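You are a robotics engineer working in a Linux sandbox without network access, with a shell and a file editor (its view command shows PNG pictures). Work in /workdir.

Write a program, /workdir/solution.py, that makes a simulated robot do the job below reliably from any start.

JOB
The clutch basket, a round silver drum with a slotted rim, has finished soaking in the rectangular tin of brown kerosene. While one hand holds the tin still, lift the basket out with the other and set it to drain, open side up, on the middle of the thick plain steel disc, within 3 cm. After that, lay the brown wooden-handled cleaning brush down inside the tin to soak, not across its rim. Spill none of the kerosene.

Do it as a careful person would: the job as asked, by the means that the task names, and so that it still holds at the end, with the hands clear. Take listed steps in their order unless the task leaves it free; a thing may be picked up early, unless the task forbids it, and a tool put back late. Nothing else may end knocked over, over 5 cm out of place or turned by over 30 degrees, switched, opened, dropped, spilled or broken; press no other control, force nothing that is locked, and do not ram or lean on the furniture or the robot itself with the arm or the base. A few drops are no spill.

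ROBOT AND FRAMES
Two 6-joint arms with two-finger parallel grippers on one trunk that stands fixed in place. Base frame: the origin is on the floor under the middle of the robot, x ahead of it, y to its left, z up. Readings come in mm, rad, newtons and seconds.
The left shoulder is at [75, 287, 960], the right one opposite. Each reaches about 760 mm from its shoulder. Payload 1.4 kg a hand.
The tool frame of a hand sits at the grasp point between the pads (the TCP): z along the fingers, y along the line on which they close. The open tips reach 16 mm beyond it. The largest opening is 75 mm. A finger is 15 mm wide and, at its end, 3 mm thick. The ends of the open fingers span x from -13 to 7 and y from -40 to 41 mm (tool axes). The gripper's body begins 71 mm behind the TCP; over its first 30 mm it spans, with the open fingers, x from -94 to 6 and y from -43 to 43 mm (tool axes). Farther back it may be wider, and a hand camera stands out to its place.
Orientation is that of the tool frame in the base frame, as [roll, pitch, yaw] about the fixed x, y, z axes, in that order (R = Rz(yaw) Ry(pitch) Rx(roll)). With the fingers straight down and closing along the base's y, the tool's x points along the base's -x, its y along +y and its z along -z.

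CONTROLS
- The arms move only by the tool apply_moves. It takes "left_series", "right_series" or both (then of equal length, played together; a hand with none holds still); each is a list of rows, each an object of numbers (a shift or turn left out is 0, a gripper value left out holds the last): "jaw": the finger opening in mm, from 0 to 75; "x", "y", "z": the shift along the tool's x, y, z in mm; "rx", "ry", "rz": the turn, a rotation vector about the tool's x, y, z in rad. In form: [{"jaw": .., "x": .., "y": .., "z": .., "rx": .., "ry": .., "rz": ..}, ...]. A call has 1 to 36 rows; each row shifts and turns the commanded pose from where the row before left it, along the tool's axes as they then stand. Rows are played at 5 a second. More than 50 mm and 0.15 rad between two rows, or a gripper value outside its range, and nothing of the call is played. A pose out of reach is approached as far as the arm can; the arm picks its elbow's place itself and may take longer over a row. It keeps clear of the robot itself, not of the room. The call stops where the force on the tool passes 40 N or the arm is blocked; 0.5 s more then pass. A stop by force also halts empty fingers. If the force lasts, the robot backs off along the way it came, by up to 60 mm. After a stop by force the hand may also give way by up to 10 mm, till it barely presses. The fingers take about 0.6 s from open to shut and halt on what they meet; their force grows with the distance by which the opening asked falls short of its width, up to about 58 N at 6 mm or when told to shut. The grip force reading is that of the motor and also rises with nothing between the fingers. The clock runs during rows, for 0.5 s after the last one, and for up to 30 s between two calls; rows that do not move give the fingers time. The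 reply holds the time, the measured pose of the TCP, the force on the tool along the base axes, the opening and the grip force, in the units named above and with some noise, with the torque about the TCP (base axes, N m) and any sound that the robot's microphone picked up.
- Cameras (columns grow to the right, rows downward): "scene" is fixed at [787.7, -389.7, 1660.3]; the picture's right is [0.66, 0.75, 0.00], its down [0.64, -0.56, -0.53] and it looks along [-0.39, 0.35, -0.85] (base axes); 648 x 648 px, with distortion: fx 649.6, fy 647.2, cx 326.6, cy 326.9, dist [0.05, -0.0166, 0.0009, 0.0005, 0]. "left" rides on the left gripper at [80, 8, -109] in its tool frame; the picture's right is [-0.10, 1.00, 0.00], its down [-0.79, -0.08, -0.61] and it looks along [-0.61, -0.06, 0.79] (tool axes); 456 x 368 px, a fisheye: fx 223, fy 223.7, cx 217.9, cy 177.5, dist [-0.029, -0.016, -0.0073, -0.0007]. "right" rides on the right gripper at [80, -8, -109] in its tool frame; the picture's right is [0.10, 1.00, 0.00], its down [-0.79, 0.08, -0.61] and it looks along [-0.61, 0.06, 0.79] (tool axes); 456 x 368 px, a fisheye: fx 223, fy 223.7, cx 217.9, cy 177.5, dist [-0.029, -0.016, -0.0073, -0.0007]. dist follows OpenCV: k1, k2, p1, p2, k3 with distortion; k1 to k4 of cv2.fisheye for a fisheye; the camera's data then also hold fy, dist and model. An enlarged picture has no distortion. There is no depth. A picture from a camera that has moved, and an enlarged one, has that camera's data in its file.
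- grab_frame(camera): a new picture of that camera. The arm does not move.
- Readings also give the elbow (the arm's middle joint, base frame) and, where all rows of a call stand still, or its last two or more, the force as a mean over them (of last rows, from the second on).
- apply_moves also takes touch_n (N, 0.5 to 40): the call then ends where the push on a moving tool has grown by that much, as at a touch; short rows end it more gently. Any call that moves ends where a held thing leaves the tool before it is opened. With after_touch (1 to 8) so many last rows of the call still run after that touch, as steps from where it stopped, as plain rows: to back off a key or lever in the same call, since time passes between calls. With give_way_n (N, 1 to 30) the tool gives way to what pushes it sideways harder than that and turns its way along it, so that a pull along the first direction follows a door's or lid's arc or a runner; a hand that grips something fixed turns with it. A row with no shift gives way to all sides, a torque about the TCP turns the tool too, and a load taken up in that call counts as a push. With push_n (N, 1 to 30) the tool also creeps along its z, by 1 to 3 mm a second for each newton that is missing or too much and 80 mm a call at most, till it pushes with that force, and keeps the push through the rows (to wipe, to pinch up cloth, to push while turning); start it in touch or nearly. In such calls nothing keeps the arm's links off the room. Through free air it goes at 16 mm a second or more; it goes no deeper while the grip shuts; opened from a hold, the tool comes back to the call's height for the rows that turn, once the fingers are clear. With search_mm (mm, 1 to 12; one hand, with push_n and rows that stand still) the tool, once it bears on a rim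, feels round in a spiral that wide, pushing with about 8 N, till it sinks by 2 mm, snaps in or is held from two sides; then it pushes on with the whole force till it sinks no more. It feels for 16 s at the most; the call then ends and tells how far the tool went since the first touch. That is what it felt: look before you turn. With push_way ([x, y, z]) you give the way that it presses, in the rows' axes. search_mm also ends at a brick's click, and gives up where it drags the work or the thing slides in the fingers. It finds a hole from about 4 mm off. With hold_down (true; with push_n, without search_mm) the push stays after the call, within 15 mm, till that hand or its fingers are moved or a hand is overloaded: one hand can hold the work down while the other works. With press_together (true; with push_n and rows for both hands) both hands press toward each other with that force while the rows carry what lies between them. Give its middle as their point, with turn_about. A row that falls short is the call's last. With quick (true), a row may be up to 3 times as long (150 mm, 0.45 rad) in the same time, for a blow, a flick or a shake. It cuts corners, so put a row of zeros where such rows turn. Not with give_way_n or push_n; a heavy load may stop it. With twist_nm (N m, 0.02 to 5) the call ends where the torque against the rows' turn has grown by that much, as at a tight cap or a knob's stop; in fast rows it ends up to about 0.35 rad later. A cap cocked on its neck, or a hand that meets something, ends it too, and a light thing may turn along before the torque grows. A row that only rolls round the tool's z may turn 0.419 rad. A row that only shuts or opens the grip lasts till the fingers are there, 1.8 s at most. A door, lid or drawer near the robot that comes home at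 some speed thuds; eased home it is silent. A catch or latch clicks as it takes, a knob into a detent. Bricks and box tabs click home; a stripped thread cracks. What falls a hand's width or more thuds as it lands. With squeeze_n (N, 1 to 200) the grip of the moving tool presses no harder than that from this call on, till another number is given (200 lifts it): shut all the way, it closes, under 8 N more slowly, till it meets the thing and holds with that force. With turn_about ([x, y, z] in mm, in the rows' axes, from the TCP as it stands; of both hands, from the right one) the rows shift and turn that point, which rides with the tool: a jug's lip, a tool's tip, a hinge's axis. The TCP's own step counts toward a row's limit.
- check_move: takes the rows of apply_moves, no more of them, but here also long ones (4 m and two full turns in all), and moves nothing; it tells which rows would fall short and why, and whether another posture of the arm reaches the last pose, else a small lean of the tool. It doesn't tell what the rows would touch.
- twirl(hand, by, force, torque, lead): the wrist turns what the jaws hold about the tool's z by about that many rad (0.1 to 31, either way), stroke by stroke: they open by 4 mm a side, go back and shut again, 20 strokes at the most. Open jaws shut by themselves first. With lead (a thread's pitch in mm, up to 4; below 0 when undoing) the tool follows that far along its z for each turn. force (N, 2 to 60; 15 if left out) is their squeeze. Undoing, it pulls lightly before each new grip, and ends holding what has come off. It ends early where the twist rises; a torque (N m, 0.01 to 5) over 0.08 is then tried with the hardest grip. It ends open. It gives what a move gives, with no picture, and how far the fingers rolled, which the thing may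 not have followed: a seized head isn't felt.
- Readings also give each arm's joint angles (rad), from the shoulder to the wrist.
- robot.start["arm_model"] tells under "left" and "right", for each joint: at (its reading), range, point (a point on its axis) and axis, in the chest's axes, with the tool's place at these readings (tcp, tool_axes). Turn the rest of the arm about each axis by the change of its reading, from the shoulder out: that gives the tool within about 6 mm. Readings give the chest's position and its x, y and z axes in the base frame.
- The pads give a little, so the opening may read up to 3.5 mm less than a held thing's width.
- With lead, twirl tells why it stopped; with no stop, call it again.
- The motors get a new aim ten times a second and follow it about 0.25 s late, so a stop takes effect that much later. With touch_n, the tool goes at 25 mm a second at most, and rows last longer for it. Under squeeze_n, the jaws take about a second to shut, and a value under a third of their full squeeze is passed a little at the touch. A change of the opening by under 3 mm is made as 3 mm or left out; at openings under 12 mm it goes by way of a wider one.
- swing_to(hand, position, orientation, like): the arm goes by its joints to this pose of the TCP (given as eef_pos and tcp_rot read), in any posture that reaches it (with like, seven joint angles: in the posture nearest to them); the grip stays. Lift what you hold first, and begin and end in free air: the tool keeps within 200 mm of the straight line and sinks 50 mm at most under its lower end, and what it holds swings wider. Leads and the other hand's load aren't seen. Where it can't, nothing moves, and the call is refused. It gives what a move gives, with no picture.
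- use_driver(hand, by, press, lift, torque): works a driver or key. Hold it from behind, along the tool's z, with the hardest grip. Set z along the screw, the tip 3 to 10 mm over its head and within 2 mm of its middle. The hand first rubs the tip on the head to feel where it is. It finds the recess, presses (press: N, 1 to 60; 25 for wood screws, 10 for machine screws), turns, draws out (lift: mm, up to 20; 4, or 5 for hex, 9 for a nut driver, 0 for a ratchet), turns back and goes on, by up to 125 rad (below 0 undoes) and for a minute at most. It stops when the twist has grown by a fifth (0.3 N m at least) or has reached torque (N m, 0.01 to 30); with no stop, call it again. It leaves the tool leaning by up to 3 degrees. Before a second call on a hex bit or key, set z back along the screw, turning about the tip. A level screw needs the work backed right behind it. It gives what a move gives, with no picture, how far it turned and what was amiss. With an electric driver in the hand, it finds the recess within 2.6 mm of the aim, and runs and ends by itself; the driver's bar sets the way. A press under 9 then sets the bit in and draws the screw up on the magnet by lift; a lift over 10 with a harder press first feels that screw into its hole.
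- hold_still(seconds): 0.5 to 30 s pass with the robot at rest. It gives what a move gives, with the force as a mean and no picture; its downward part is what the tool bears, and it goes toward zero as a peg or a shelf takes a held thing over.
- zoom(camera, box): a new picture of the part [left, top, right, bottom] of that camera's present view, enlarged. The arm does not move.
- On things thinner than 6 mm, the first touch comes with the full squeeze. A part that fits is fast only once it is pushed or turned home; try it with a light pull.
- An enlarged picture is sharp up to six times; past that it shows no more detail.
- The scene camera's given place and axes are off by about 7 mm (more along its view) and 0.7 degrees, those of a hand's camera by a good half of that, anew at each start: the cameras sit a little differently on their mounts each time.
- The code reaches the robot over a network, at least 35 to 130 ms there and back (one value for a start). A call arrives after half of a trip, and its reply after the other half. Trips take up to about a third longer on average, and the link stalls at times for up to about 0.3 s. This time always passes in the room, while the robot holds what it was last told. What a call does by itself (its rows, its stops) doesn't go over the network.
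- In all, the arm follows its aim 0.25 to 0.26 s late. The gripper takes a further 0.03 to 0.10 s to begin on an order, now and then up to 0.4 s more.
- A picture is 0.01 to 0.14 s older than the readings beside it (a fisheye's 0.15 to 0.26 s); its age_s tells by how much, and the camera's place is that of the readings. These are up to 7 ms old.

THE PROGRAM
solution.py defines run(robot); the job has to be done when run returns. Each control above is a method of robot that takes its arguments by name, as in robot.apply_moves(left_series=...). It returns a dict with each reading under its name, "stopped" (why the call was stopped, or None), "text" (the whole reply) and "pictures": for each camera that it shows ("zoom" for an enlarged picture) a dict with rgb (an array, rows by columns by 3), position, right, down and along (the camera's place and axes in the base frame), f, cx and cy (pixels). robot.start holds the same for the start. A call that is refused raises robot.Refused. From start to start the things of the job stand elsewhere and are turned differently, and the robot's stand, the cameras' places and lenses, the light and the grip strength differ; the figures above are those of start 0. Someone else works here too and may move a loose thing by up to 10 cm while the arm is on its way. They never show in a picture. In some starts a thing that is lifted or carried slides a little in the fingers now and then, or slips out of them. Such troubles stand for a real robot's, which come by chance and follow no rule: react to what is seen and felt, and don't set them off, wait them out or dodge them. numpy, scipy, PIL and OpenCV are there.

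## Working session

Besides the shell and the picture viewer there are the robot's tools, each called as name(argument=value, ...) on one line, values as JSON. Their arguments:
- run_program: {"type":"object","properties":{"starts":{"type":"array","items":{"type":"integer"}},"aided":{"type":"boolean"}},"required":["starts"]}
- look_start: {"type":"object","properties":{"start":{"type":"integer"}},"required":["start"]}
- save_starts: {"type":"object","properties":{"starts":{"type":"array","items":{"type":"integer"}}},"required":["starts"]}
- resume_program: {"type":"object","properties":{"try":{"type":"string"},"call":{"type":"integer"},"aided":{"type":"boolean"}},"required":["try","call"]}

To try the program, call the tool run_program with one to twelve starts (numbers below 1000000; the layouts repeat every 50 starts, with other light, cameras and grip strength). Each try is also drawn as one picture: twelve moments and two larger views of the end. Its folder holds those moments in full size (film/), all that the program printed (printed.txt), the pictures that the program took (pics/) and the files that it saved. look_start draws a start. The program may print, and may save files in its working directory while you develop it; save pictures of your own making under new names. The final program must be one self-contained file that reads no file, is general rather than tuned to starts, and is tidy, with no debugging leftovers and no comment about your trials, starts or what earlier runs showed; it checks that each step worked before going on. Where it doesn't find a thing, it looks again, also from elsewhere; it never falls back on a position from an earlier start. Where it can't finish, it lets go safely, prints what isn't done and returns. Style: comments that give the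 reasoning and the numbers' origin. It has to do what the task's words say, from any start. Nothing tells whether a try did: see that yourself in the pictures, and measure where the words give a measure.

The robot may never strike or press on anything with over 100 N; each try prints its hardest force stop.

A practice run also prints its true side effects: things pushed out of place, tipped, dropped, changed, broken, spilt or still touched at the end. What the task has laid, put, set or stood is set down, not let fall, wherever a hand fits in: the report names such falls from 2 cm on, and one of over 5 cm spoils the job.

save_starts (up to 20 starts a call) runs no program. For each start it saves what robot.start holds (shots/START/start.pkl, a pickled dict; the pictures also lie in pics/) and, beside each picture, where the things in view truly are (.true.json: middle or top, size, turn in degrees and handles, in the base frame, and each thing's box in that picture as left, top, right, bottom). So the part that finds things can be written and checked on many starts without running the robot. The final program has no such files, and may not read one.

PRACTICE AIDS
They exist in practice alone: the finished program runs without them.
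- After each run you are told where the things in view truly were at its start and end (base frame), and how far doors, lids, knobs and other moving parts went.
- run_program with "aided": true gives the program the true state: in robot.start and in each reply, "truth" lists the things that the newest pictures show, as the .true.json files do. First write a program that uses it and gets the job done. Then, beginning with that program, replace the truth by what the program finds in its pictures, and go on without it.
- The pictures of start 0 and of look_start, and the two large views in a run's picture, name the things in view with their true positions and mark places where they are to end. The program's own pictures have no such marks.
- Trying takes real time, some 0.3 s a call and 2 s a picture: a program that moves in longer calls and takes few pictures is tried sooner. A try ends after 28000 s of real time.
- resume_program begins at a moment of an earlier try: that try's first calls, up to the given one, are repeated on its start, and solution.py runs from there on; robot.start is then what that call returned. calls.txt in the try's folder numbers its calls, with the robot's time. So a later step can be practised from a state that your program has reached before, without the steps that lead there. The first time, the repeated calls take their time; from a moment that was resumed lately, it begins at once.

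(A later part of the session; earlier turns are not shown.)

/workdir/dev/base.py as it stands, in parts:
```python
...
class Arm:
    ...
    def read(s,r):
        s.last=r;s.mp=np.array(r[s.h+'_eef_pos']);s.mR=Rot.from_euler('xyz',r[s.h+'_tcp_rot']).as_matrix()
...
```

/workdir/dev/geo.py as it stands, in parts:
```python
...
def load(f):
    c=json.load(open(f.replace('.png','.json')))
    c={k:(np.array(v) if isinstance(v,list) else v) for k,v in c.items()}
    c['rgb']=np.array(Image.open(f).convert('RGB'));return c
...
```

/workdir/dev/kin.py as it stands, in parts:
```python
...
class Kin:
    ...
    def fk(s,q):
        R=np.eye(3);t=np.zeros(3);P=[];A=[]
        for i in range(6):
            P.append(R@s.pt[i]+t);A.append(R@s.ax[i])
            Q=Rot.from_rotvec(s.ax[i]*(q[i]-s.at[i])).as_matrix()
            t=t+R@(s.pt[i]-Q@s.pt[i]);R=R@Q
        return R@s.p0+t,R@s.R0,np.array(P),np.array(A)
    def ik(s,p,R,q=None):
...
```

View /workdir/dev/a.png

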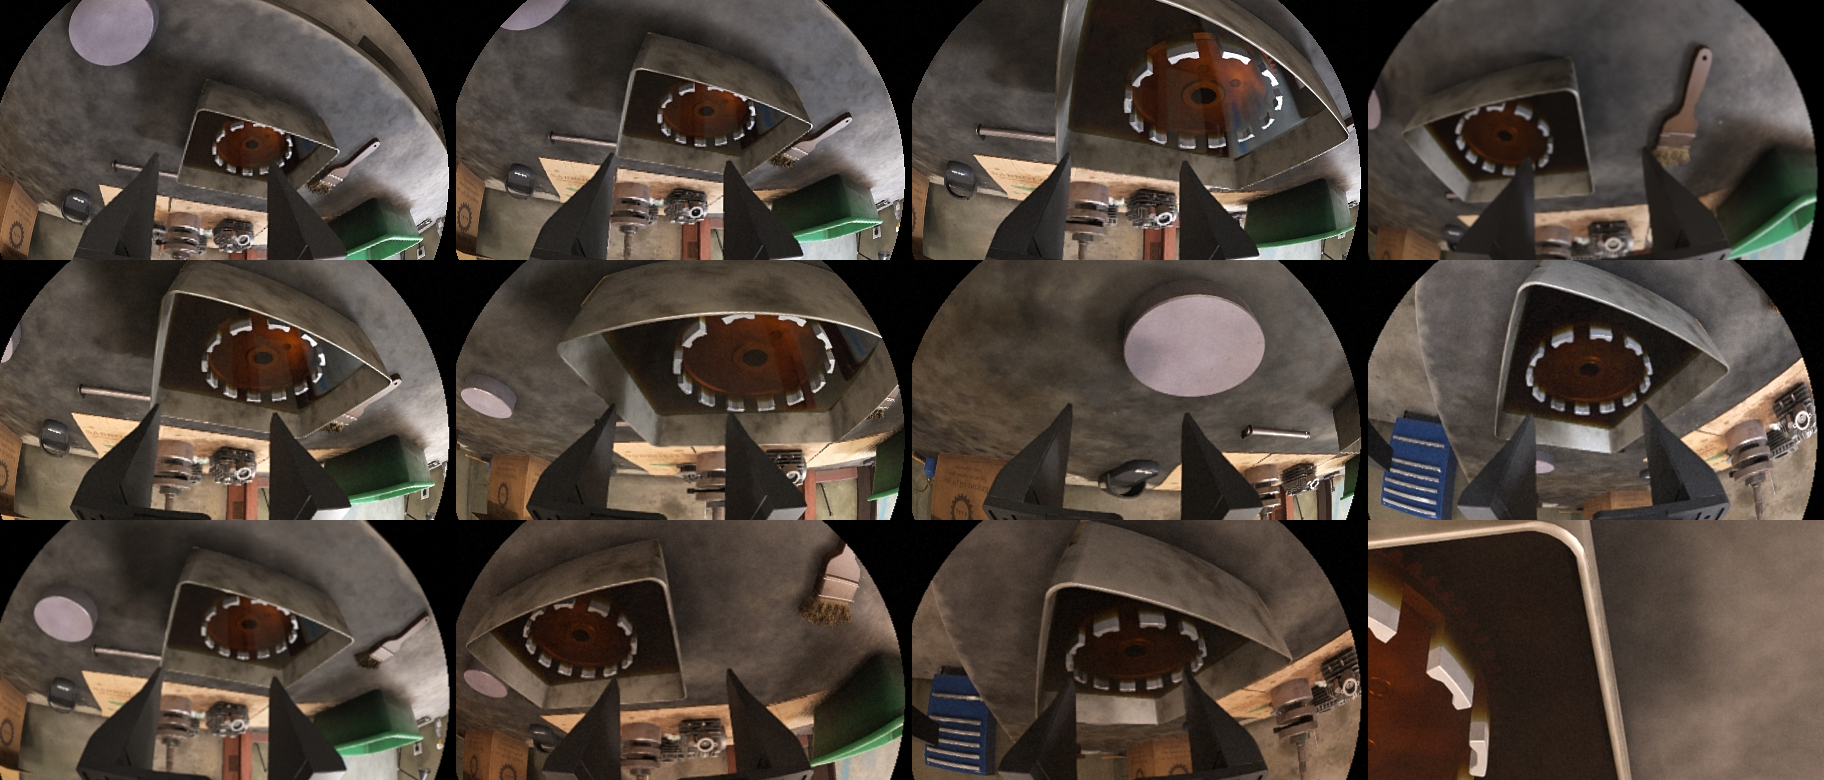

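```bash
cd /workdir; time python3 dev/fit.py 4 9
```

```text
4 1 r true-read [-3.2 -1.7 -0.8] [-0.  -0.1 -2.8] tool [ 1.  -0.1  2.7] sc 0.65 n 27 2.5 0.5
4 2 r true-read [-5.5 -0.9 -1.3] [ 0.6  0.3 -2.2] tool [0.5 0.1 2.3] sc 0.64 n 27 1.5 0.4
4 3 r true-read [-5.6  0.7 -1.8] [ 0.2  0.5 -2.6] tool [1.2 0.4 2.4] sc 0.56 n 23 0.9 0.3
4 4 r true-read [-3.9  0.7 -5.9] [ 1.2  0.4 -2.3] tool [0.2 0.  2.6] sc 0.58 n 14 0.7 0.3
4 5 r true-read [ 1.9 -0.3 -4.8] [ 1.4 -1.3 -1.6] tool [-0.5 -0.9  2.3] sc 0.47 n 18 0.8 0.4
4 6 r true-read [ 1.7  2.1 -5.7] [ 0.6 -1.7 -2.2] tool [ 0.5 -1.5  2.4] sc 0.47 n 26 0.8 0.4
4 7 r true-read [ 2.   1.  -0.5] [ 0.  -2.7 -1.8] tool [-0.4 -2.   2.5] sc 0.50 n 16 1.2 0.4
4 8 r true-read [-5.8 -1.8 -4.7] [-0.5  1.2 -2.8] tool [1.1 1.2 2.6] sc 0.70 n 25 1.1 0.3
4 9 r true-read [-3.5 -2.  -1.9] [ 0.3  0.4 -2.6] tool [1.  0.4 2.5] sc 0.62 n 26 1.5 0.4
4 12 l true-read [ 1.7 -0.9 -5.8] [ 0.3  0.7 -0.6] tool [-0.   0.8  0.6] sc 0.43 n 26 4.5 0.8
4 13 l true-read [ 0.2  4.4 -4.4] [-0.1  1.3 -1.1] tool [0.5 1.3 1. ] sc 0.48 n 26 2.5 0.6
4 14 l true-read [-1.5  1.9 -4.8] [-0.   1.4 -1.3] tool [0.6 1.4 1.1] sc 0.49 n 26 1.6 0.5
4 15 l true-read [-1.7  2.4 -5.6] [ 0.2  0.1 -0.4] tool [0.1 0.2 0.4] sc 0.57 n 28 2.3 0.6
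4 16 l true-read [-2.8  4.6 -3.2] [ 0.7  0.1 -0.7] tool [0.1 0.7 0.8] sc 0.51 n 27 1.0 0.5
4 17 l true-read [-3.6  2.1 -4.3] [ 0.7  0.  -0.8] tool [0.2 0.6 0.9] sc 0.46 n 27 0.7 0.3
4 18 l true-read [-1.4 -3.1 -2.6] [ 0.   0.6 -0.7] tool [0.5 0.6 0.6] sc 0.28 n 20 3.6 0.7
4 19 l true-read [ 0.6  4.3 -5.4] [-0.3  1.4 -1.2] tool [0.7 1.5 1.1] sc 0.47 n 25 2.3 0.5
4 20 l true-read [-0.1  3.9 -4.9] [-0.   1.2 -1.1] tool [0.4 1.2 1. ] sc 0.46 n 26 2.3 0.6
9 1 r true-read [-0.5  1.5  3.4] [ 0.3 -0.4 -2. ] tool [ 0.5 -0.5  2. ] sc 0.64 n 23 2.4 0.6
9 2 r true-read [-1.5 -0.1  4.8] [ 0.9 -0.1 -1.8] tool [ 0.2 -0.3  2. ] sc 0.61 n 23 1.6 0.5
9 3 r true-read [0.6 4.8 0.4] [ 0.6 -1.2 -2.1] tool [ 0.9 -1.3  1.9] sc 0.55 n 20 1.2 0.4
9 4 r true-read [-0.6  2.5  2.5] [ 0.9 -0.2 -2. ] tool [ 0.5 -0.5  2.1] sc 0.57 n 15 0.6 0.3
9 5 r true-read [ 5.   0.7 -0.7] [ 1.1 -1.3 -1.6] tool [-0.3 -1.   2.1] sc 0.46 n 20 0.7 0.4
9 6 r true-read [ 3.9  0.7 -0.3] [ 1.3 -1.5 -1.6] tool [-0.3 -1.1  2.3] sc 0.43 n 15 0.8 0.4
9 7 r true-read [2.8 0.1 5.2] [ 0.1 -2.  -1.9] tool [-0.1 -1.5  2.3] sc 0.50 n 13 1.1 0.4
9 8 r true-read [-2.8  1.6  2.8] [-0.1  0.5 -2.3] tool [1.1 0.4 2.1] sc 0.70 n 26 1.2 0.3
9 9 r true-read [ 0.8 -1.2  3.3] [ 0.9  0.6 -2.1] tool [0.2 0.3 2.3] sc 0.62 n 22 1.6 0.5
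9 12 l true-read [ 1.9  0.8 -4. ] [-1.4  1.2 -1.4] tool [1.9 0.8 1.1] sc 0.46 n 23 4.3 0.7
9 13 l true-read [-2.   5.3  0.3] [-0.4  1.5 -1.9] tool [1.1 1.5 1.6] sc 0.51 n 26 2.0 0.5
9 14 l true-read [-4.2  3.5  1.1] [-0.2  1.7 -2.2] tool [1.1 1.7 1.9] sc 0.51 n 24 1.4 0.4
9 15 l true-read [-0.4  5.7 -4. ] [-1.5  0.3 -1.8] tool [ 1.7 -1.1  1.3] sc 0.60 n 28 2.1 0.5
9 16 l true-read [-3.   6.8 -0.8] [-0.8  0.3 -2.2] tool [ 1.6 -0.5  1.6] sc 0.53 n 26 1.0 0.5
9 17 l true-read [-3.3  6.8 -0.7] [-0.4  0.2 -2.3] tool [ 1.6 -0.2  1.7] sc 0.50 n 24 0.7 0.3
9 18 l true-read [-1.5 -2.9  0.7] [-1.2  0.9 -1.6] tool [1.8 0.1 1.2] sc 0.32 n 15 3.1 0.5
9 19 l true-read [ 0.3  6.1 -2.6] [-1.5  1.7 -2.4] tool [2.2 1.8 1.7] sc 0.52 n 26 2.3 0.5
9 20 l true-read [-1.7  5.4  0.2] [-0.7  1.7 -2. ] tool [1.4 1.7 1.6] sc 0.52 n 25 2.3 0.6
real	0m5.610s
user	0m5.719s
sys	0m0.068s
```

View /workdir/dev/a.png

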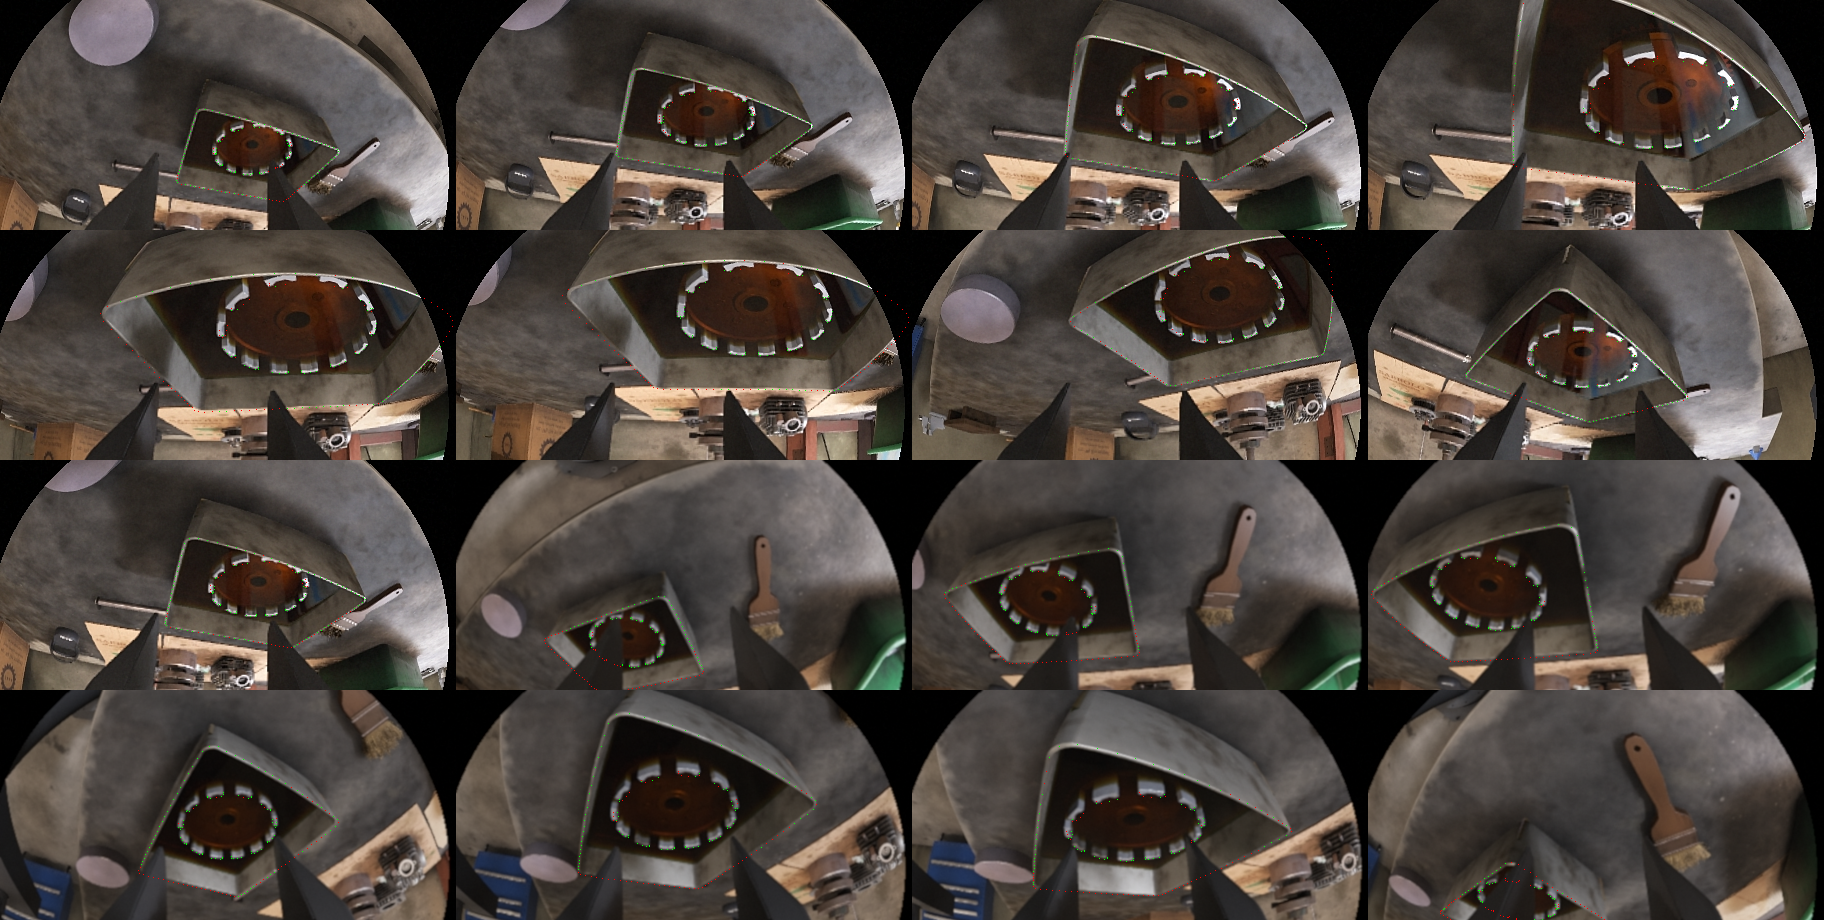

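```bash
cd /workdir; python3 - <<'E'
import sys;sys.path.insert(0,'dev')
from geo import *
d=pickle.load(open(f'runs/005_start17/log.pkl','rb'))
a=np.hstack([d['log'][i]['pic']['rgb'] for i in (20,21,23)]+[cv2.resize(d['log'][24]['pic']['rgb'],(368,368))])
ims=[np.array(Image.open(f'shots/{s}/pics/000_scene.png').resize((248,248),Image.LANCZOS)) for s in range(18,39)]
b=np.vstack([np.hstack(ims[k:k+7]) for k in (0,7,14)])
Image.fromarray(np.vstack([a,b])).save('dev/a.png')
for s in range(0,40,3):
    st=pickle.load(open(f'shots/{s}/start.pkl','rb'));print(s,st['left_eef_pos'],st['right_eef_pos'],st['left_tcp_rot'],st['right_tcp_rot'],[ (st['pictures'][h]['f'],st['pictures'][h]['rgb'].shape[:2]) for h in('left','right')])
E
```

```text
0 [257.3, 94.3, 1026.2] [254.3, -101.6, 1026.1] [3.138, 0.007, 3.138] [-3.136, 0.003, -3.138] [(223.0, (368, 456)), (223.0, (368, 456))]
3 [245.5, 116.5, 1026.6] [253.6, -101.6, 1026.0] [-3.135, -0.005, 3.138] [-3.14, 0.002, -3.14] [(223.0, (368, 456)), (223.0, (368, 456))]
6 [254.9, 96.2, 1027.8] [284.1, -173.6, 1026.4] [-3.126, 0.003, 3.138] [3.131, 0.004, -3.14] [(223.0, (368, 456)), (223.0, (368, 456))]
9 [257.1, 94.8, 1026.2] [301.1, -144.9, 1026.6] [3.142, 0.007, 3.138] [-3.14, 0.005, -3.138] [(223.0, (368, 456)), (223.0, (368, 456))]
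12 [249.7, 108.6, 1026.6] [252.0, -102.4, 1026.0] [-3.128, 0.004, 3.138] [3.136, -0.004, -3.138] [(223.0, (368, 456)), (223.0, (368, 456))]
15 [259.4, 82.8, 1026.8] [286.9, -164.8, 1026.7] [-3.131, -0.002, 3.138] [3.14, -0.012, -3.129] [(223.0, (368, 456)), (223.0, (368, 456))]
18 [295.6, 152.6, 1026.7] [294.9, -163.1, 1029.6] [-3.135, 0.0, 3.136] [3.138, 0.019, -3.14] [(223.0, (368, 456)), (223.0, (368, 456))]
21 [248.5, 112.7, 1026.4] [254.8, -100.5, 1026.1] [-3.133, -0.002, -3.141] [-3.14, 0.007, -3.14] [(223.0, (368, 456)), (223.0, (368, 456))]
24 [316.0, 240.7, 1025.8] [266.1, -77.7, 1026.3] [3.135, 0.01, -3.14] [3.117, 0.028, -3.14] [(223.0, (368, 456)), (223.0, (368, 456))]
27 [249.0, 109.5, 1026.1] [295.0, -159.6, 1029.7] [-3.133, -0.002, 3.136] [-3.14, 0.009, -3.14] [(223.0, (368, 456)), (223.0, (368, 456))]
30 [249.9, 107.9, 1026.6] [297.0, -157.9, 1029.1] [-3.133, -0.002, 3.138] [3.135, 0.018, -3.14] [(223.0, (368, 456)), (223.0, (368, 456))]
33 [293.0, 157.7, 1026.9] [256.2, -102.6, 1024.6] [-3.131, 0.0, 3.136] [3.115, 0.019, 3.133] [(223.0, (368, 456)), (223.0, (368, 456))]
36 [256.9, 95.1, 1026.2] [258.8, -83.2, 1026.7] [3.14, 0.007, 3.136] [3.133, -0.002, -3.14] [(223.0, (368, 456)), (223.0, (368, 456))]
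39 [255.3, 94.2, 1026.6] [260.3, -82.6, 1026.1] [-3.133, -0.004, 3.138] [-3.14, 0.003, -3.136] [(223.0, (368, 456)), (223.0, (368, 456))]
```

View /workdir/dev/a.png

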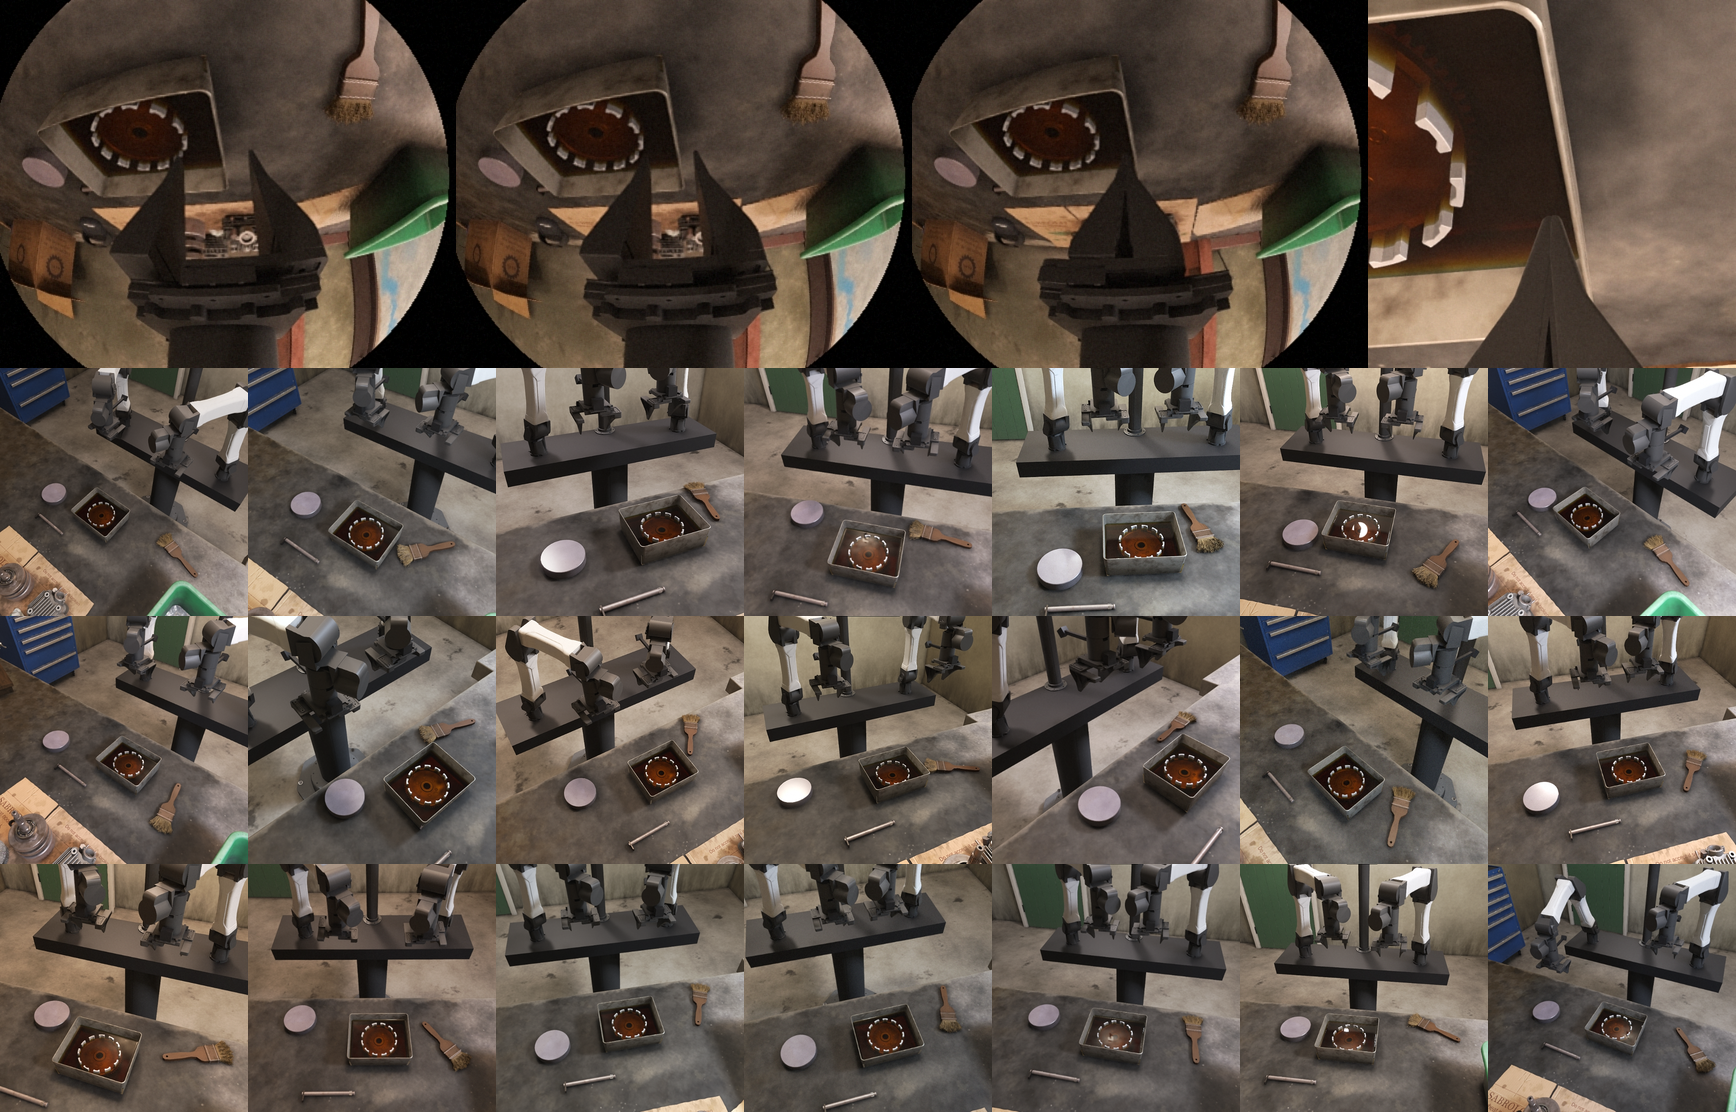

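```bash
cd /workdir; cat > dev/lag.py <<'E'
from geo import *
from kin import *
for h in('right','left'):
  for s in (0,4,9,17):
    d=pickle.load(open(f'runs/005_start{s}/log.pkl','rb'));K=Kin(d['start'],h)
    L=[l for l in d['log'][:20] if l['hand']==h];E=[];D=[];fk=[]
    for a,b in zip(L,L[1:]):
        q=np.array(b['read'][h+'_joint angles'])[[0,1,3,4,5,6]]
        p,R,_,_=K.fk(q);dp=np.array(b['read'][h+'_eef_pos'])-p;fk.append(np.linalg.norm(dp))
        qc,e=K.ik(b['cmd'][0]-dp,b['cmd'][1],q)
        pm=b['cmd'][0]*.8+a['cmd'][0]*.2;Rm=b['cmd'][1]@Rot.from_rotvec(.2*Rot.from_matrix(b['cmd'][1].T@a['cmd'][1]).as_rotvec()).as_matrix()
        qm,_=K.ik(pm-dp,Rm,q)
        E.append(np.degrees(qc-q));D.append(np.degrees(qc-qm))
    E,D=np.array(E),np.array(D)
    print(h,s,'fk',np.max(fk).round(1))
    for sg in(1,-1):
        print('   ',sg,' '.join(f'{E[:,j][sg*D[:,j]>.4].mean():5.2f}±{E[:,j][sg*D[:,j]>.4].std():.2f}' if (sg*D[:,j]>.4).any() else '     -    ' for j in range(6)))
E
python3 dev/lag.py
```

```text
right 0 fk 0.7
    1  0.15±0.04  0.55±0.38  0.19±0.45  0.22±0.12  0.39±0.07  0.43±0.06
    -1 -0.18±0.13 -0.53±0.00 -0.47±0.32 -0.41±0.32 -0.32±0.18 -0.28±0.09
right 4 fk 1.0
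    1  0.24±0.07  0.69±0.27  0.31±0.29  0.55±0.38  0.40±0.09  0.42±0.20
    -1 -0.15±0.05 -0.85±0.34 -0.57±0.51 -0.15±0.33 -0.25±0.16 -0.23±0.18
right 9 fk 0.8
    1  0.21±0.05  0.58±0.25  0.58±0.19  0.61±0.37  0.27±0.06  0.22±0.12
    -1 -0.26±0.09 -0.81±0.00 -0.40±0.57 -0.51±0.20 -0.33±0.03 -0.48±0.15
right 17 fk 1.1
    1  0.12±0.11  0.29±0.51  0.64±0.66  0.08±0.29  0.36±0.07  0.32±0.12
    -1 -0.09±0.07 -1.05±0.00  0.21±0.60 -0.68±0.55 -0.29±0.06 -0.35±0.17
left 0 fk 1.0
    1  0.22±0.01  0.67±0.24  0.32±0.17  0.59±0.37  0.46±0.07  0.45±0.09
    -1 -0.15±0.00 -1.17±0.29 -0.97±0.38 -0.70±0.40 -0.39±0.18 -0.41±0.07
left 4 fk 0.8
    1  0.04±0.08  0.40±0.16  0.02±0.00  0.28±0.10  0.35±0.08  0.33±0.11
    -1 -0.21±0.00 -0.91±0.00 -0.36±0.03 -0.38±0.37 -0.29±0.12 -0.43±0.10
left 9 fk 1.2
    1  0.34±0.05  0.57±0.34  0.53±0.04  0.53±0.30  0.35±0.19  0.47±0.14
    -1 -0.07±0.00 -1.21±0.03 -0.74±0.56 -0.54±0.24 -0.32±0.09 -0.34±0.09
left 17 fk 0.8
    1  0.26±0.08  0.44±0.22  0.40±0.43  0.63±0.10  0.51±0.12  0.41±0.04
    -1 -0.16±0.00 -1.41±0.46 -0.46±0.11 -0.80±0.16 -0.25±0.05 -0.20±0.03
```

```bash
cd /workdir; mkdir -p src; cat > src/10_geometry.py <<'E'
import itertools
from collections import namedtuple

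import cv2
import numpy as np
from scipy.spatial.transform import Rotation

# Sizes of the things in mm, measured on enlarged pictures. A thing's pose is a 4 x 4 matrix
# in the base frame, with its origin in the middle of its top.
BENCH_Z = 760.0
TIN_HALF = np.array([85.3, 105.3])      # to the middle of the rolled rim; the long side is y
TIN_HEIGHT = 75.0
TIN_FLOOR = 3.0                         # inner floor above the bench
BASKET_HEIGHT = 43.0
BASKET_RADIUS = 67.0                    # of the gear ring at its foot
TAB_RADII = (57.0, 61.5)                # the slotted rim: twelve tabs, 17 degrees wide
TAB_ANGLES = np.arange(15, 360, 30)
TAB_HEIGHT = 20.0                       # above the basket's floor
DISC_RADIUS = 59.0
DISC_HEIGHT = 26.0
BRUSH_HEIGHT = 13.0
# Half-width along the brush, from the handle's end to the ferrule; x points to the bristles.
BRUSH_PROFILE = np.array([[-86, 5], [-78, 9], [-62, 11], [-30, 11], [0, 8], [18, 10.5],
                          [30, 23], [40, 27], [84, 28]])
BRISTLE_END = (120.0, 36.0)             # the splayed bristles: x and half-width


class Trouble(Exception):
    """A step cannot be finished."""


# ---------------------------------------------------------------------------------- poses

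def shift(x=0.0, y=0.0, z=0.0):
    pose = np.eye(4)
    pose[:3, 3] = x, y, z
    return pose


def spin(vector):
    """Pose that turns by a rotation vector (rad)."""
    pose = np.eye(4)
    pose[:3, :3] = cv2.Rodrigues(np.asarray(vector, float))[0]
    return pose


def turn(x=0.0, y=0.0, z=0.0):
    """Pose that turns by a rotation vector in degrees."""
    return spin(np.radians([x, y, z]))


def inverse(pose):
    return np.linalg.inv(pose)


def place(pose, points):
    return np.asarray(points, float) @ pose[:3, :3].T + pose[:3, 3]


def nudge(pose, step, pivot):
    """The pose turned by step[3:] about the pivot and shifted by step[:3], in base axes."""
    return shift(*(pivot + step[:3])) @ spin(step[3:]) @ shift(*-pivot) @ pose


def difference(a, b):
    """Shift (mm) and turn (rad) in base axes that take pose a to pose b."""
    return np.r_[b[:3, 3] - a[:3, 3], Rotation.from_matrix(b[:3, :3] @ a[:3, :3].T).as_rotvec()]


def between(a, b, part):
    return nudge(a, difference(a, b) * part, a[:3, 3])


def apart(a, b):
    """Level distance between two poses."""
    return np.linalg.norm(a[:2, 3] - b[:2, 3])


def heading(pose):
    return np.degrees(np.arctan2(pose[1, 0], pose[0, 0]))


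def slant(pose):
    return np.degrees(np.arccos(np.clip(pose[2, 2], -1, 1)))


def raised(pose, height):
    return shift(z=height) @ pose


def pointing(azimuth, tilt, lean=0.0):
    """Tool axes with the fingers tilted from straight down toward the azimuth.

    The tilt is about the closing line, so the pads stay upright; a lean tips them sideways.
    """
    return turn(z=azimuth) @ turn(x=lean) @ turn(y=180 - tilt)


def beside_tin(tin, points):
    """Level distance of points from the tin's wall (below 0 inside), and height over its rim."""
    local = place(inverse(tin), points)
    over = np.abs(local[..., :2]) - TIN_HALF
    return np.linalg.norm(np.maximum(over, 0), axis=-1) + np.minimum(over.max(-1), 0), local[..., 2]


def tin_gap(tin, points):
    """Distance of points from the tin's walls."""
    level, height = beside_tin(tin, points)
    return np.hypot(level, np.maximum(height, 0))

E
cat > src/30_hand.py <<'E'

# ----------------------------------------------------------------------------------- arms

class Interrupted(Exception):
    """A move was stopped: by force, by a blocked arm, or because the load left the fingers."""


class Hand:
    """One arm with its gripper and camera. Poses going in and out are true poses.

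    The motors' readings are some mm and degrees off; the camera measures that error (see
    correct), and the hand takes it into account. The soft joints trail their command by their
    friction and their load, so each joint is commanded that far ahead.
    """

    JOINTS = [0, 1, 3, 4, 5, 6]             # the third of the seven readings is not a joint
    # About 80 % of how far each joint trails in free motion: falling short is mended by one
    # more step the same way, while overshooting means crossing the whole dead band again.
    FRICTION = np.radians([0.15, 0.6, 0.35, 0.35, 0.28, 0.28])
    ELBOW_BENT = 0.7                        # rad; 14 mm short of the stretched arm at 0.24

    def __init__(self, robot, name):
        self.robot, self.name = robot, name
        self.side = 1 if name == "left" else -1
        start, model = robot.start, robot.start["arm_model"][name]
        chest = shift(*start["chest position"])
        chest[:3, :3] = np.transpose(start["chest axes"])
        self.model_angles = np.array(model["at"])[self.JOINTS]
        self.limits = np.array(model["range"])[self.JOINTS].T
        self.pivots = place(chest, model["point"])[self.JOINTS]
        self.axes = (np.array(model["axis"]) @ chest[:3, :3].T)[self.JOINTS]
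        tool = shift(*model["tcp"])
        tool[:3, :3] = Rotation.from_matrix(np.transpose(model["tool_axes"])).as_matrix()
        self.model_tool = chest @ tool
        self.offset = np.zeros(3)           # true minus read position, base axes
        self.twist = np.eye(4)              # true against read orientation, tool axes
        self.load = np.zeros(6)             # how far gravity holds each joint off its command
        self.take_readings(start)
        self.command, self.command_angles = self.read, self.angles

    def take_readings(self, reply):
        self.read = shift(*reply[self.name + "_eef_pos"])
        self.read[:3, :3] = Rotation.from_euler("xyz", reply[self.name + "_tcp_rot"]).as_matrix()
        self.opening = reply[self.name + "_opening"]
        seed = np.array(reply[self.name + "_joint angles"])[self.JOINTS]
        self.angles = self.solve(self.read, seed)[0]

    @property
    def pose(self):
        return shift(*self.offset) @ self.read @ self.twist

    def correct(self, true_pose):
        self.offset = true_pose[:3, 3] - self.read[:3, 3]
        self.twist[:3, :3] = self.read[:3, :3].T @ true_pose[:3, :3]

    def as_read(self, pose):
        return shift(*-self.offset) @ pose @ self.twist.T

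    def forward(self, angles):
        """Tool pose at these joint angles, and its Jacobian."""
        link, pivots, axes = np.eye(4), [], []
        for pivot, axis, angle in zip(self.pivots, self.axes, angles - self.model_angles):
            pivots.append(place(link, pivot))
            axes.append(link[:3, :3] @ axis)
            joint = spin(axis * angle)
            joint[:3, 3] = pivot - joint[:3, :3] @ pivot
            link = link @ joint
        tool = link @ self.model_tool
        return tool, np.c_[np.cross(axes, tool[:3, 3] - pivots), axes].T

    def solve(self, pose, angles):
        """Joint angles for a pose as read, by damped least squares, and whether they meet it."""
        weights = np.array([1, 1, 1, 200, 200, 200.0])      # a turn counts at the hand's length
        for _ in range(25):
            tool, jacobian = self.forward(angles)
            error = difference(tool, pose) * weights
            if np.linalg.norm(error) < 0.1:
                break
            jacobian = jacobian * weights[:, None]
            step = np.linalg.solve(jacobian.T @ jacobian + 20 * np.eye(6), jacobian.T @ error)
            angles = np.clip(angles + step / max(1, np.abs(step).max() / 0.5), *self.limits)
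        return angles, np.linalg.norm(error) < 1

    def reaches(self, *poses):
        """Whether the poses can be met with 6 degrees to spare in every joint."""
        angles = self.model_angles
        for pose in poses:
            angles, met = self.solve(self.as_read(pose), angles)
            spare = min((angles - self.limits[0]).min(), (self.limits[1] - angles).min())
            if not met or angles[2] < self.ELBOW_BENT or spare < np.radians(6):
                return False
        return True

    def play(self, rows, **options):
        reply = self.robot.apply_moves(**{self.name + "_series": rows}, **options)
        self.take_readings(reply)
        if reply["stopped"]:
            # Where the command stood at the stop is not told; the hand is near it.
            self.command, self.command_angles = self.read, self.angles
            raise Interrupted(reply["stopped"])

    def drive(self, goal, speed):
        """Take the command to a goal along a straight line, easing in and out."""
        start, way = self.command, difference(self.command, goal)
        # Five rows a second; easing makes the middle rows 1.5 times the mean, hence 0.095 rad
        # to stay under the limit of 0.15.
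        count = int(max(np.linalg.norm(way[:3]) * 5 / speed, np.linalg.norm(way[3:]) / 0.095)) + 1
        parts = np.arange(count + 1) / count
        poses = [between(start, goal, part) for part in parts ** 2 * (3 - 2 * parts)]
        rows = []
        for a, b in zip(poses, poses[1:]):
            step = difference(a, b).reshape(2, 3) @ a[:3, :3]
            rows.append(dict(zip(("x", "y", "z", "rx", "ry", "rz"), map(float, step.ravel()))))
        rows.append({"x": 0.0})             # a still row lets the arm catch up before it is read
        for first in range(0, len(rows), 36):
            self.play(rows[first:first + 36])
        self.command = goal

    def step_to(self, pose, speed, learn=True):
        """One move, with each joint commanded ahead by its friction and load."""
        goal, before = self.as_read(pose), self.angles
        near = before
        for part in (0.25, 0.5, 0.75):
            near = self.solve(between(self.read, goal, part), near)[0]
        angles = self.solve(goal, near)[0]
        way = np.clip((angles - near) / np.radians(0.03), -1, 1)
        aim = angles + self.load + way * self.FRICTION
        self.drive(self.forward(aim)[0], speed)
        self.command_angles = aim
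        if learn:
            lag = aim - self.angles
            self.load = np.clip(self.load, lag - self.FRICTION, lag + self.FRICTION)

    def move(self, pose, speed=140, within=None):
        """Go to a pose in free air; with `within` (mm), go on stepping till it is that close."""
        for _ in range(4):
            self.step_to(pose, speed)
            miss = difference(self.pose, pose)
            if within is None or np.linalg.norm(miss * [1, 1, 1, 100, 100, 100]) < within:
                break

    def jaws(self, opening, **options):
        self.play([{"jaw": float(opening)}, {"x": 0.0}], **options)

    def holds(self, width):
        """Whether the shut fingers stand on something this wide; the pads give up to 3.5 mm."""
        return width[0] - 3.5 < self.opening < width[1] + 3


def hand_spheres(opening):
    """The hand as spheres (x, y, z, radius) in the tool frame, for planning round the tin.

    The fingers are wedges: 3 mm thick at the tip and, as the hand camera shows them, 25 mm
    at the root. The camera is a 25 mm cube on a rod from the wrist.
    """
    spheres = []
    for z, back, thickness in ((14, -13, 3), (-5, -20, 6), (-25, -35, 11), (-46, -55, 18),
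                               (-67, -75, 25)):
        for x, y in itertools.product(np.linspace(back, 6, 4), (-1, 1)):
            spheres.append((x, y * (opening / 2 + thickness), z, 0))
    for x, y, z in itertools.product((-94, -44, 6), (-43, -20, 0, 20, 43), (-71, -86, -101)):
        spheres.append((x, y, z, 0))
    spheres += [(-44, 0, z, 36) for z in (-130, -170, -210)]
    spheres += [(x, 0, -109 - (80 - x) / 3, 8) for x in (0, 20, 40, 60)] + [(80, 0, -109, 22)]
    return np.array(spheres, float)


def room_round(tool, opening, tin):
    """Least gap between the hand and the tin's walls."""
    spheres = hand_spheres(opening)
    return (tin_gap(tin, place(tool, spheres[:, :3])) - spheres[:, 3]).min()


def tip_depth(axes, opening):
    """How far the lowest corner of the fingertips (16 mm beyond the TCP) lies below the TCP."""
    corners = list(itertools.product((-13, 7), (-opening / 2, opening / 2), (16,)))
    return -(np.array(corners) @ axes[2, :3]).min()

E
cat > src/20_vision.py <<'E'

# --------------------------------------------------------------------------------- seeing

RIDGE, BRIGHT, ANY = range(3)   # a thin bright line; an edge bright on its inner side; any edge
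# Points on a thing's edges, their outward normals, the kind of edge, and whether it is seen
# always (0), only from behind (-1) or only from the front (1).
Shape = namedtuple("Shape", "points normals kinds facing")
Sighting = namedtuple("Sighting", "pose score seen")


def make_shape(rows):
    points, normals, kinds, facing = map(np.array, zip(*rows))
    return Shape(points.astype(float), normals.astype(float), kinds, facing)


def radial(degrees):
    return np.array([np.cos(np.radians(degrees)), np.sin(np.radians(degrees)), 0.0])


def tin_shape():
    rows, (a, b), corner = [], TIN_HALF, 9.0
    for sign in (-1, 1):
        rows += [((sign * a, y, 0), (sign, 0, 0), RIDGE, 0)
                 for y in np.linspace(corner - b, b - corner, 25)]
        rows += [((x, sign * b, 0), (0, sign, 0), RIDGE, 0)
                 for x in np.linspace(corner - a, a - corner, 21)]
    for out in map(radial, (45, 135, 225, 315)):
        rows.append((np.sign(out) * (a - corner, b - corner, 0) + corner * out, out, RIDGE, 0))
    return make_shape(rows)


def basket_shape():
    """The tabs' tops. Only their far edges count: a near one has the tab's side behind it."""
    rows, (inner, outer) = [], TAB_RADII
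    for angle in TAB_ANGLES:
        for out in map(radial, angle + np.array([-6, 0, 6])):
            rows += [(outer * out, out, BRIGHT, -1), (inner * out, -out, BRIGHT, -1)]
        for sign, z in itertools.product((-1, 1), (0, -2)):
            end = angle + 8.5 * sign
            rows.append((radial(end) * (inner + outer) / 2 + (0, 0, z), radial(end + 90 * sign),
                         BRIGHT, -1))
    return make_shape(rows)


def disc_shape():
    return make_shape([(DISC_RADIUS * out, out, BRIGHT, 0) for out in map(radial, range(0, 360, 5))])


def joined(shape, other, pose):
    """One shape of two things, the second at this pose in the first one's frame."""
    moved = other._replace(points=place(pose, other.points), normals=other.normals @ pose[:3, :3].T)
    return Shape(*map(np.concatenate, zip(shape, moved)))


TIN, BASKET, DISC = tin_shape(), basket_shape(), disc_shape()


class View:
    """A picture with its camera. A hand's camera is put where that hand truly is."""

    def __init__(self, picture, hand=None):
        self.picture, self.hand = picture, hand
        self.camera = shift(*picture["position"])
        self.camera[:3, :3] = np.transpose([picture[k] for k in ("right", "down", "along")])
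        self.tool = np.eye(4)
        rgb = picture["rgb"].astype(np.float32)
        # In logarithms an edge's strength does not depend on the light or the colour cast.
        self.colour = cv2.GaussianBlur(np.log(rgb + 20), (0, 0), 0.7)
        # Green and blue: kerosene is dark in both, bare metal bright.
        self.grey = np.ascontiguousarray(self.colour[..., 1:].mean(2))
        self.open = np.ones(rgb.shape[:2], np.uint8)
        if hand:
            self.tool = hand.pose
            self.camera = hand.pose @ inverse(hand.read) @ self.camera
            self.mask_gripper()
        self.open = cv2.erode(self.open, np.ones((7, 7)), borderValue=0)

    def mask_gripper(self):
        """Leave out the fisheye's black corners, the fingers and the gripper's body."""
        rows, columns = np.indices(self.open.shape)
        self.open[np.hypot(columns - self.picture["cx"], rows - self.picture["cy"])
                  > 0.99 * self.picture["f"]] = 0
        spheres = hand_spheres(self.hand.opening)
        finger = spheres[spheres[:, 2] > -70, :3]
        parts = [spheres[(spheres[:, 2] < -70) & (spheres[:, 0] < 10), :3]]
        for side in (-1, 1):
            outer = finger[finger[:, 1] * side > 0]
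            parts.append(np.r_[outer, outer * (1, 0, 1) + (0, side * self.hand.opening / 2, 0)])
        for part in parts:
            outline = cv2.convexHull(self.project(place(self.tool, part)).round().astype(np.int32))
            cv2.fillConvexPoly(self.open, outline, 0)

    def project(self, points):
        picture = self.picture
        x, y, z = np.moveaxis((points - self.camera[:3, 3]) @ self.camera[:3, :3], -1, 0)
        if picture.get("model") == "fisheye":
            radius = np.hypot(x, y) + 1e-9
            angle = np.minimum(np.arctan2(radius, z), 1.3)      # the polynomial folds back later
            scale = angle * np.polyval([*picture["dist"][::-1], 1], angle ** 2) / radius
            x, y = x * scale, y * scale
        else:
            x, y = x / np.maximum(z, 1), y / np.maximum(z, 1)
            k1, k2, p1, p2, k3 = picture.get("dist", np.zeros(5))
            square = np.minimum(x * x + y * y, 1.5)
            scale = np.polyval([k3, k2, k1, 1], square)
            x, y = (x * scale + 2 * p1 * x * y + p2 * (square + 2 * x * x),
                    y * scale + 2 * p2 * x * y + p1 * (square + 2 * y * y))
        return np.stack([picture["f"] * x + picture["cx"],
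                         picture.get("fy", picture["f"]) * y + picture["cy"]], -1)

    def shows(self, points, tin=None):
        """Which points are in the picture and hidden neither by the gripper nor by the tin."""
        shown = sample(self.open, self.project(points), cv2.BORDER_CONSTANT) > 0
        if tin is not None:
            # Follow the sight line up to the rim's height: it must not pass through a wall.
            sight = self.camera[:3, 3] - points
            part = np.clip((tin[2, 3] + 2 - points[..., 2]) / np.maximum(sight[..., 2], 1), 0, 1)
            inside = beside_tin(tin, points)[0] < 0
            for share in (0.33, 0.67, 1):
                level = beside_tin(tin, points + sight * (share * part)[..., None])[0]
                shown &= (part == 0) | np.where(inside, level < -3, level > 3)
        return shown


def sample(image, pixels, border=cv2.BORDER_REPLICATE):
    grid = np.float32(pixels).reshape(-1, pixels.shape[-2], 2)
    values = cv2.remap(image, grid, None, cv2.INTER_LINEAR, borderMode=border)
    return values.reshape(pixels.shape[:-1] + image.shape[2:])


def find_edges(view, pixels, across, kinds, reach):
    """Offset (px) and strength (0 to 1) of the best edge within reach across each point."""
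    offsets = np.arange(-reach - 2.5, reach + 2.6, 0.5)
    lines = pixels[:, None] + offsets[:, None] * across[:, None]
    grey, colour = sample(view.grey, lines), sample(view.colour, lines)
    step = grey[:, 3:-7] - grey[:, 7:-3]
    # On the far side the rim is barely brighter than the wall; the step behind it helps there.
    ridge = 1.5 * (grey[:, 5:-5] - np.maximum(grey[:, :-10], grey[:, 10:])) + 0.25 * np.abs(step)
    change = colour[:, 3:-7] - colour[:, 7:-3]
    tinted = 0.6 * np.abs(change.mean(2)) + 1.5 * np.abs(change[..., 0] - change[..., 2])
    offsets = offsets[5:-5]
    response = np.choose(kinds[:, None], (ridge, step, tinted))
    response = response * np.exp(-0.5 * (offsets / (1.2 * reach)) ** 2)
    rows, peak = np.arange(len(pixels)), np.clip(response.argmax(1), 1, len(offsets) - 2)
    a, b, c = (response[rows, peak + k] for k in (-1, 0, 1))
    fraction = np.clip((c - a) / np.maximum(2 * (2 * b - a - c), 1e-6), -1, 1)
    return offsets[peak] + 0.5 * fraction, np.clip(b / 0.3, 0, 1)


def spread(level=0.0, height=0.0, tilt=0.0, yaw=0.0):
    """How far a pose may be off (mm and degrees), as standard deviations of a nudge."""
    return np.maximum([level, level, height, *np.radians([tilt, tilt, yaw])], 1e-5)


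def track(view, shape, guess, doubt, nudges, tin):
    """Pull a shape onto the picture's edges, looking less far in each round.

    The twelve unknowns are a nudge of the thing and one about the TCP for the hand's error;
    their doubts decide which of the two takes up what is seen.
    """
    tcp, score, seen = view.tool[:3, 3], 0.0, 0.0
    for reach in (12, 9, 6, 4, 3, 2, 2):
        pose = nudge(nudge(guess, nudges[:6], guess[:3, 3]), nudges[6:], tcp)
        points, normals = place(pose, shape.points), shape.normals @ pose[:3, :3].T
        sight = view.camera[:3, 3] - points
        front = (sight * normals).sum(1) / np.linalg.norm(sight, axis=1)
        turned_to_us = shape.facing * (front - 0.1) >= 0
        used = turned_to_us & view.shows(points, tin)
        seen = used.sum() / turned_to_us.sum()
        if used.sum() < 12:
            return nudges, 0.0, 0.0
        points, normals = points[used], normals[used]
        pixels = view.project(points)
        slopes = np.stack([view.project(points + axis) - pixels for axis in np.eye(3)], -1)
        along = np.einsum("nij,nj->ni", slopes, np.cross(normals, pose[:3, 2]))
        across = along[:, ::-1] * (1, -1) / (np.linalg.norm(along, axis=1)[:, None] + 1e-9)
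        gain = np.einsum("ni,nij->nj", across, slopes)
        outward = np.where((gain * normals).sum(1) < 0, -1, 1)[:, None]
        across, gain = across * outward, gain * outward
        offsets, strength = find_edges(view, pixels, across, shape.kinds[used], reach)
        jacobian = np.c_[gain, np.cross(points - pose[:3, 3], gain),
                         gain, np.cross(points - tcp, gain)] * doubt
        step = np.zeros(12)
        for _ in range(4):
            # Stray edges lose their weight; neighbouring points are not independent, hence / 3.
            misses = offsets - jacobian @ step
            weights = strength / (1 + (4 * misses / reach) ** 2) ** 2 / max(0.7, reach / 4) ** 2 / 3
            step = np.linalg.solve(jacobian.T @ (jacobian * weights[:, None]) + np.eye(12),
                                   jacobian.T @ (weights * offsets) - nudges / doubt)
        nudges = nudges + step * doubt
        score = np.mean(strength * np.exp(-(offsets - jacobian @ step) ** 2))
    return nudges, score, seen


def fit(view, shape, guess, thing_doubt, hand_doubt=spread(), tin=None, tries=12):
    """Best of several tracks from scattered starts: the sighting, and the hand's true pose."""
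    doubt = np.r_[thing_doubt, hand_doubt]
    scatter = np.random.default_rng(0).normal(size=(tries, 12)) * 0.7 * doubt
    scatter[0] = 0
    tracks = [track(view, shape, guess, doubt, start, tin) for start in scatter]
    nudges, score, seen = max(tracks, key=lambda found: found[1] * np.sqrt(found[2])
                              - 0.002 * np.sum((found[0] / doubt) ** 2))
    hand_error = nudge(np.eye(4), nudges[6:], view.tool[:3, 3])
    return (Sighting(nudge(guess, nudges[:6], guess[:3, 3]), score, seen),
            inverse(hand_error) @ view.tool)

E
cat > dev/plan.py <<'E'
import sys,pickle,time,json
exec(''.join(open(f'src/{f}.py').read() for f in('10_geometry','20_vision','30_hand')))
np.set_printoptions(precision=1,suppress=True,linewidth=170)
class Rb: start=pickle.load(open('shots/0/start.pkl','rb'))
L,R=Hand(Rb,'left'),Hand(Rb,'right')
t0=time.time()
for x,y in itertools.product((510,560,610),(-30,20,70)):
    tin=shift(x,y,835);b=shift(x,y,807);out=[]
    for ang in(-45,-75,-105,-135):
        for tilt in range(10,64,2):
            ax=pointing(ang+90,tilt)
            g=b@shift(*(radial(ang)*59.2))@shift(z=tip_depth(ax,0)-18)@ax
            if R.reaches(g,raised(g,100)): out.append((ang,tilt,round(min(room_round(raised(g,h),30,tin) for h in(0,15,30)))));break
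    o2=[]
    for az in(-45,-55,-65):
        for tilt in range(6,64,2):
            ax=pointing(az,tilt);br=shift(x,y,763)@turn(z=az)@shift(-17)
            g=br@shift(-30,0,tip_depth(ax,0))@pointing(0,tilt)
            if L.reaches(g,raised(g,100)): o2.append((az,tilt,round(min(room_round(raised(g,h),36,tin) for h in(0,15,30,45,60)))));break
    hold=[t for t in range(0,50,2) if L.reaches(tin@shift(-20,105,-10)@pointing(0,t),tin@shift(-20,105,60)@pointing(0,t))][0]
    print(x,y,out,o2,hold)
print(time.time()-t0)
E
python3 dev/plan.py
```

```text
510 -30 [(-45, 26, 14), (-75, 18, 17), (-105, 12, 16), (-135, 10, 18)] [(-45, 16, 9), (-55, 16, 12), (-65, 18, 17)] 10
510 20 [(-45, 30, 13), (-75, 22, 16), (-105, 20, 18), (-135, 24, 11)] [(-45, 8, 15), (-55, 10, 16), (-65, 10, 21)] 4
510 70 [(-45, 36, 8), (-75, 30, 10), (-105, 30, 21)] [(-45, 6, 16), (-55, 6, 19), (-65, 6, 24)] 2
560 -30 [(-45, 36, 8), (-75, 28, 13), (-105, 24, 19), (-135, 32, 7)] [(-45, 24, 4), (-55, 26, 4), (-65, 30, 9)] 22
560 20 [(-45, 40, 8), (-75, 32, 8), (-105, 32, 22)] [(-45, 20, 7), (-55, 20, 9), (-65, 24, 13)] 16
560 70 [(-45, 46, 9), (-75, 38, 4), (-105, 42, 20)] [(-45, 14, 11), (-55, 16, 12), (-65, 18, 17)] 12
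610 -30 [(-45, 48, 10), (-75, 38, 4), (-105, 36, 23)] [(-45, 34, 5), (-55, 38, 2), (-65, 42, 0)] 32
610 20 [(-45, 52, 8), (-75, 42, 5), (-105, 44, 18)] [(-45, 30, 6), (-55, 32, 0), (-65, 38, 1)] 28
610 70 [(-45, 56, 6), (-75, 48, 6), (-105, 54, 5)] [(-45, 26, 4), (-55, 28, 3), (-65, 34, 4)] 24
3.1402173042297363
```

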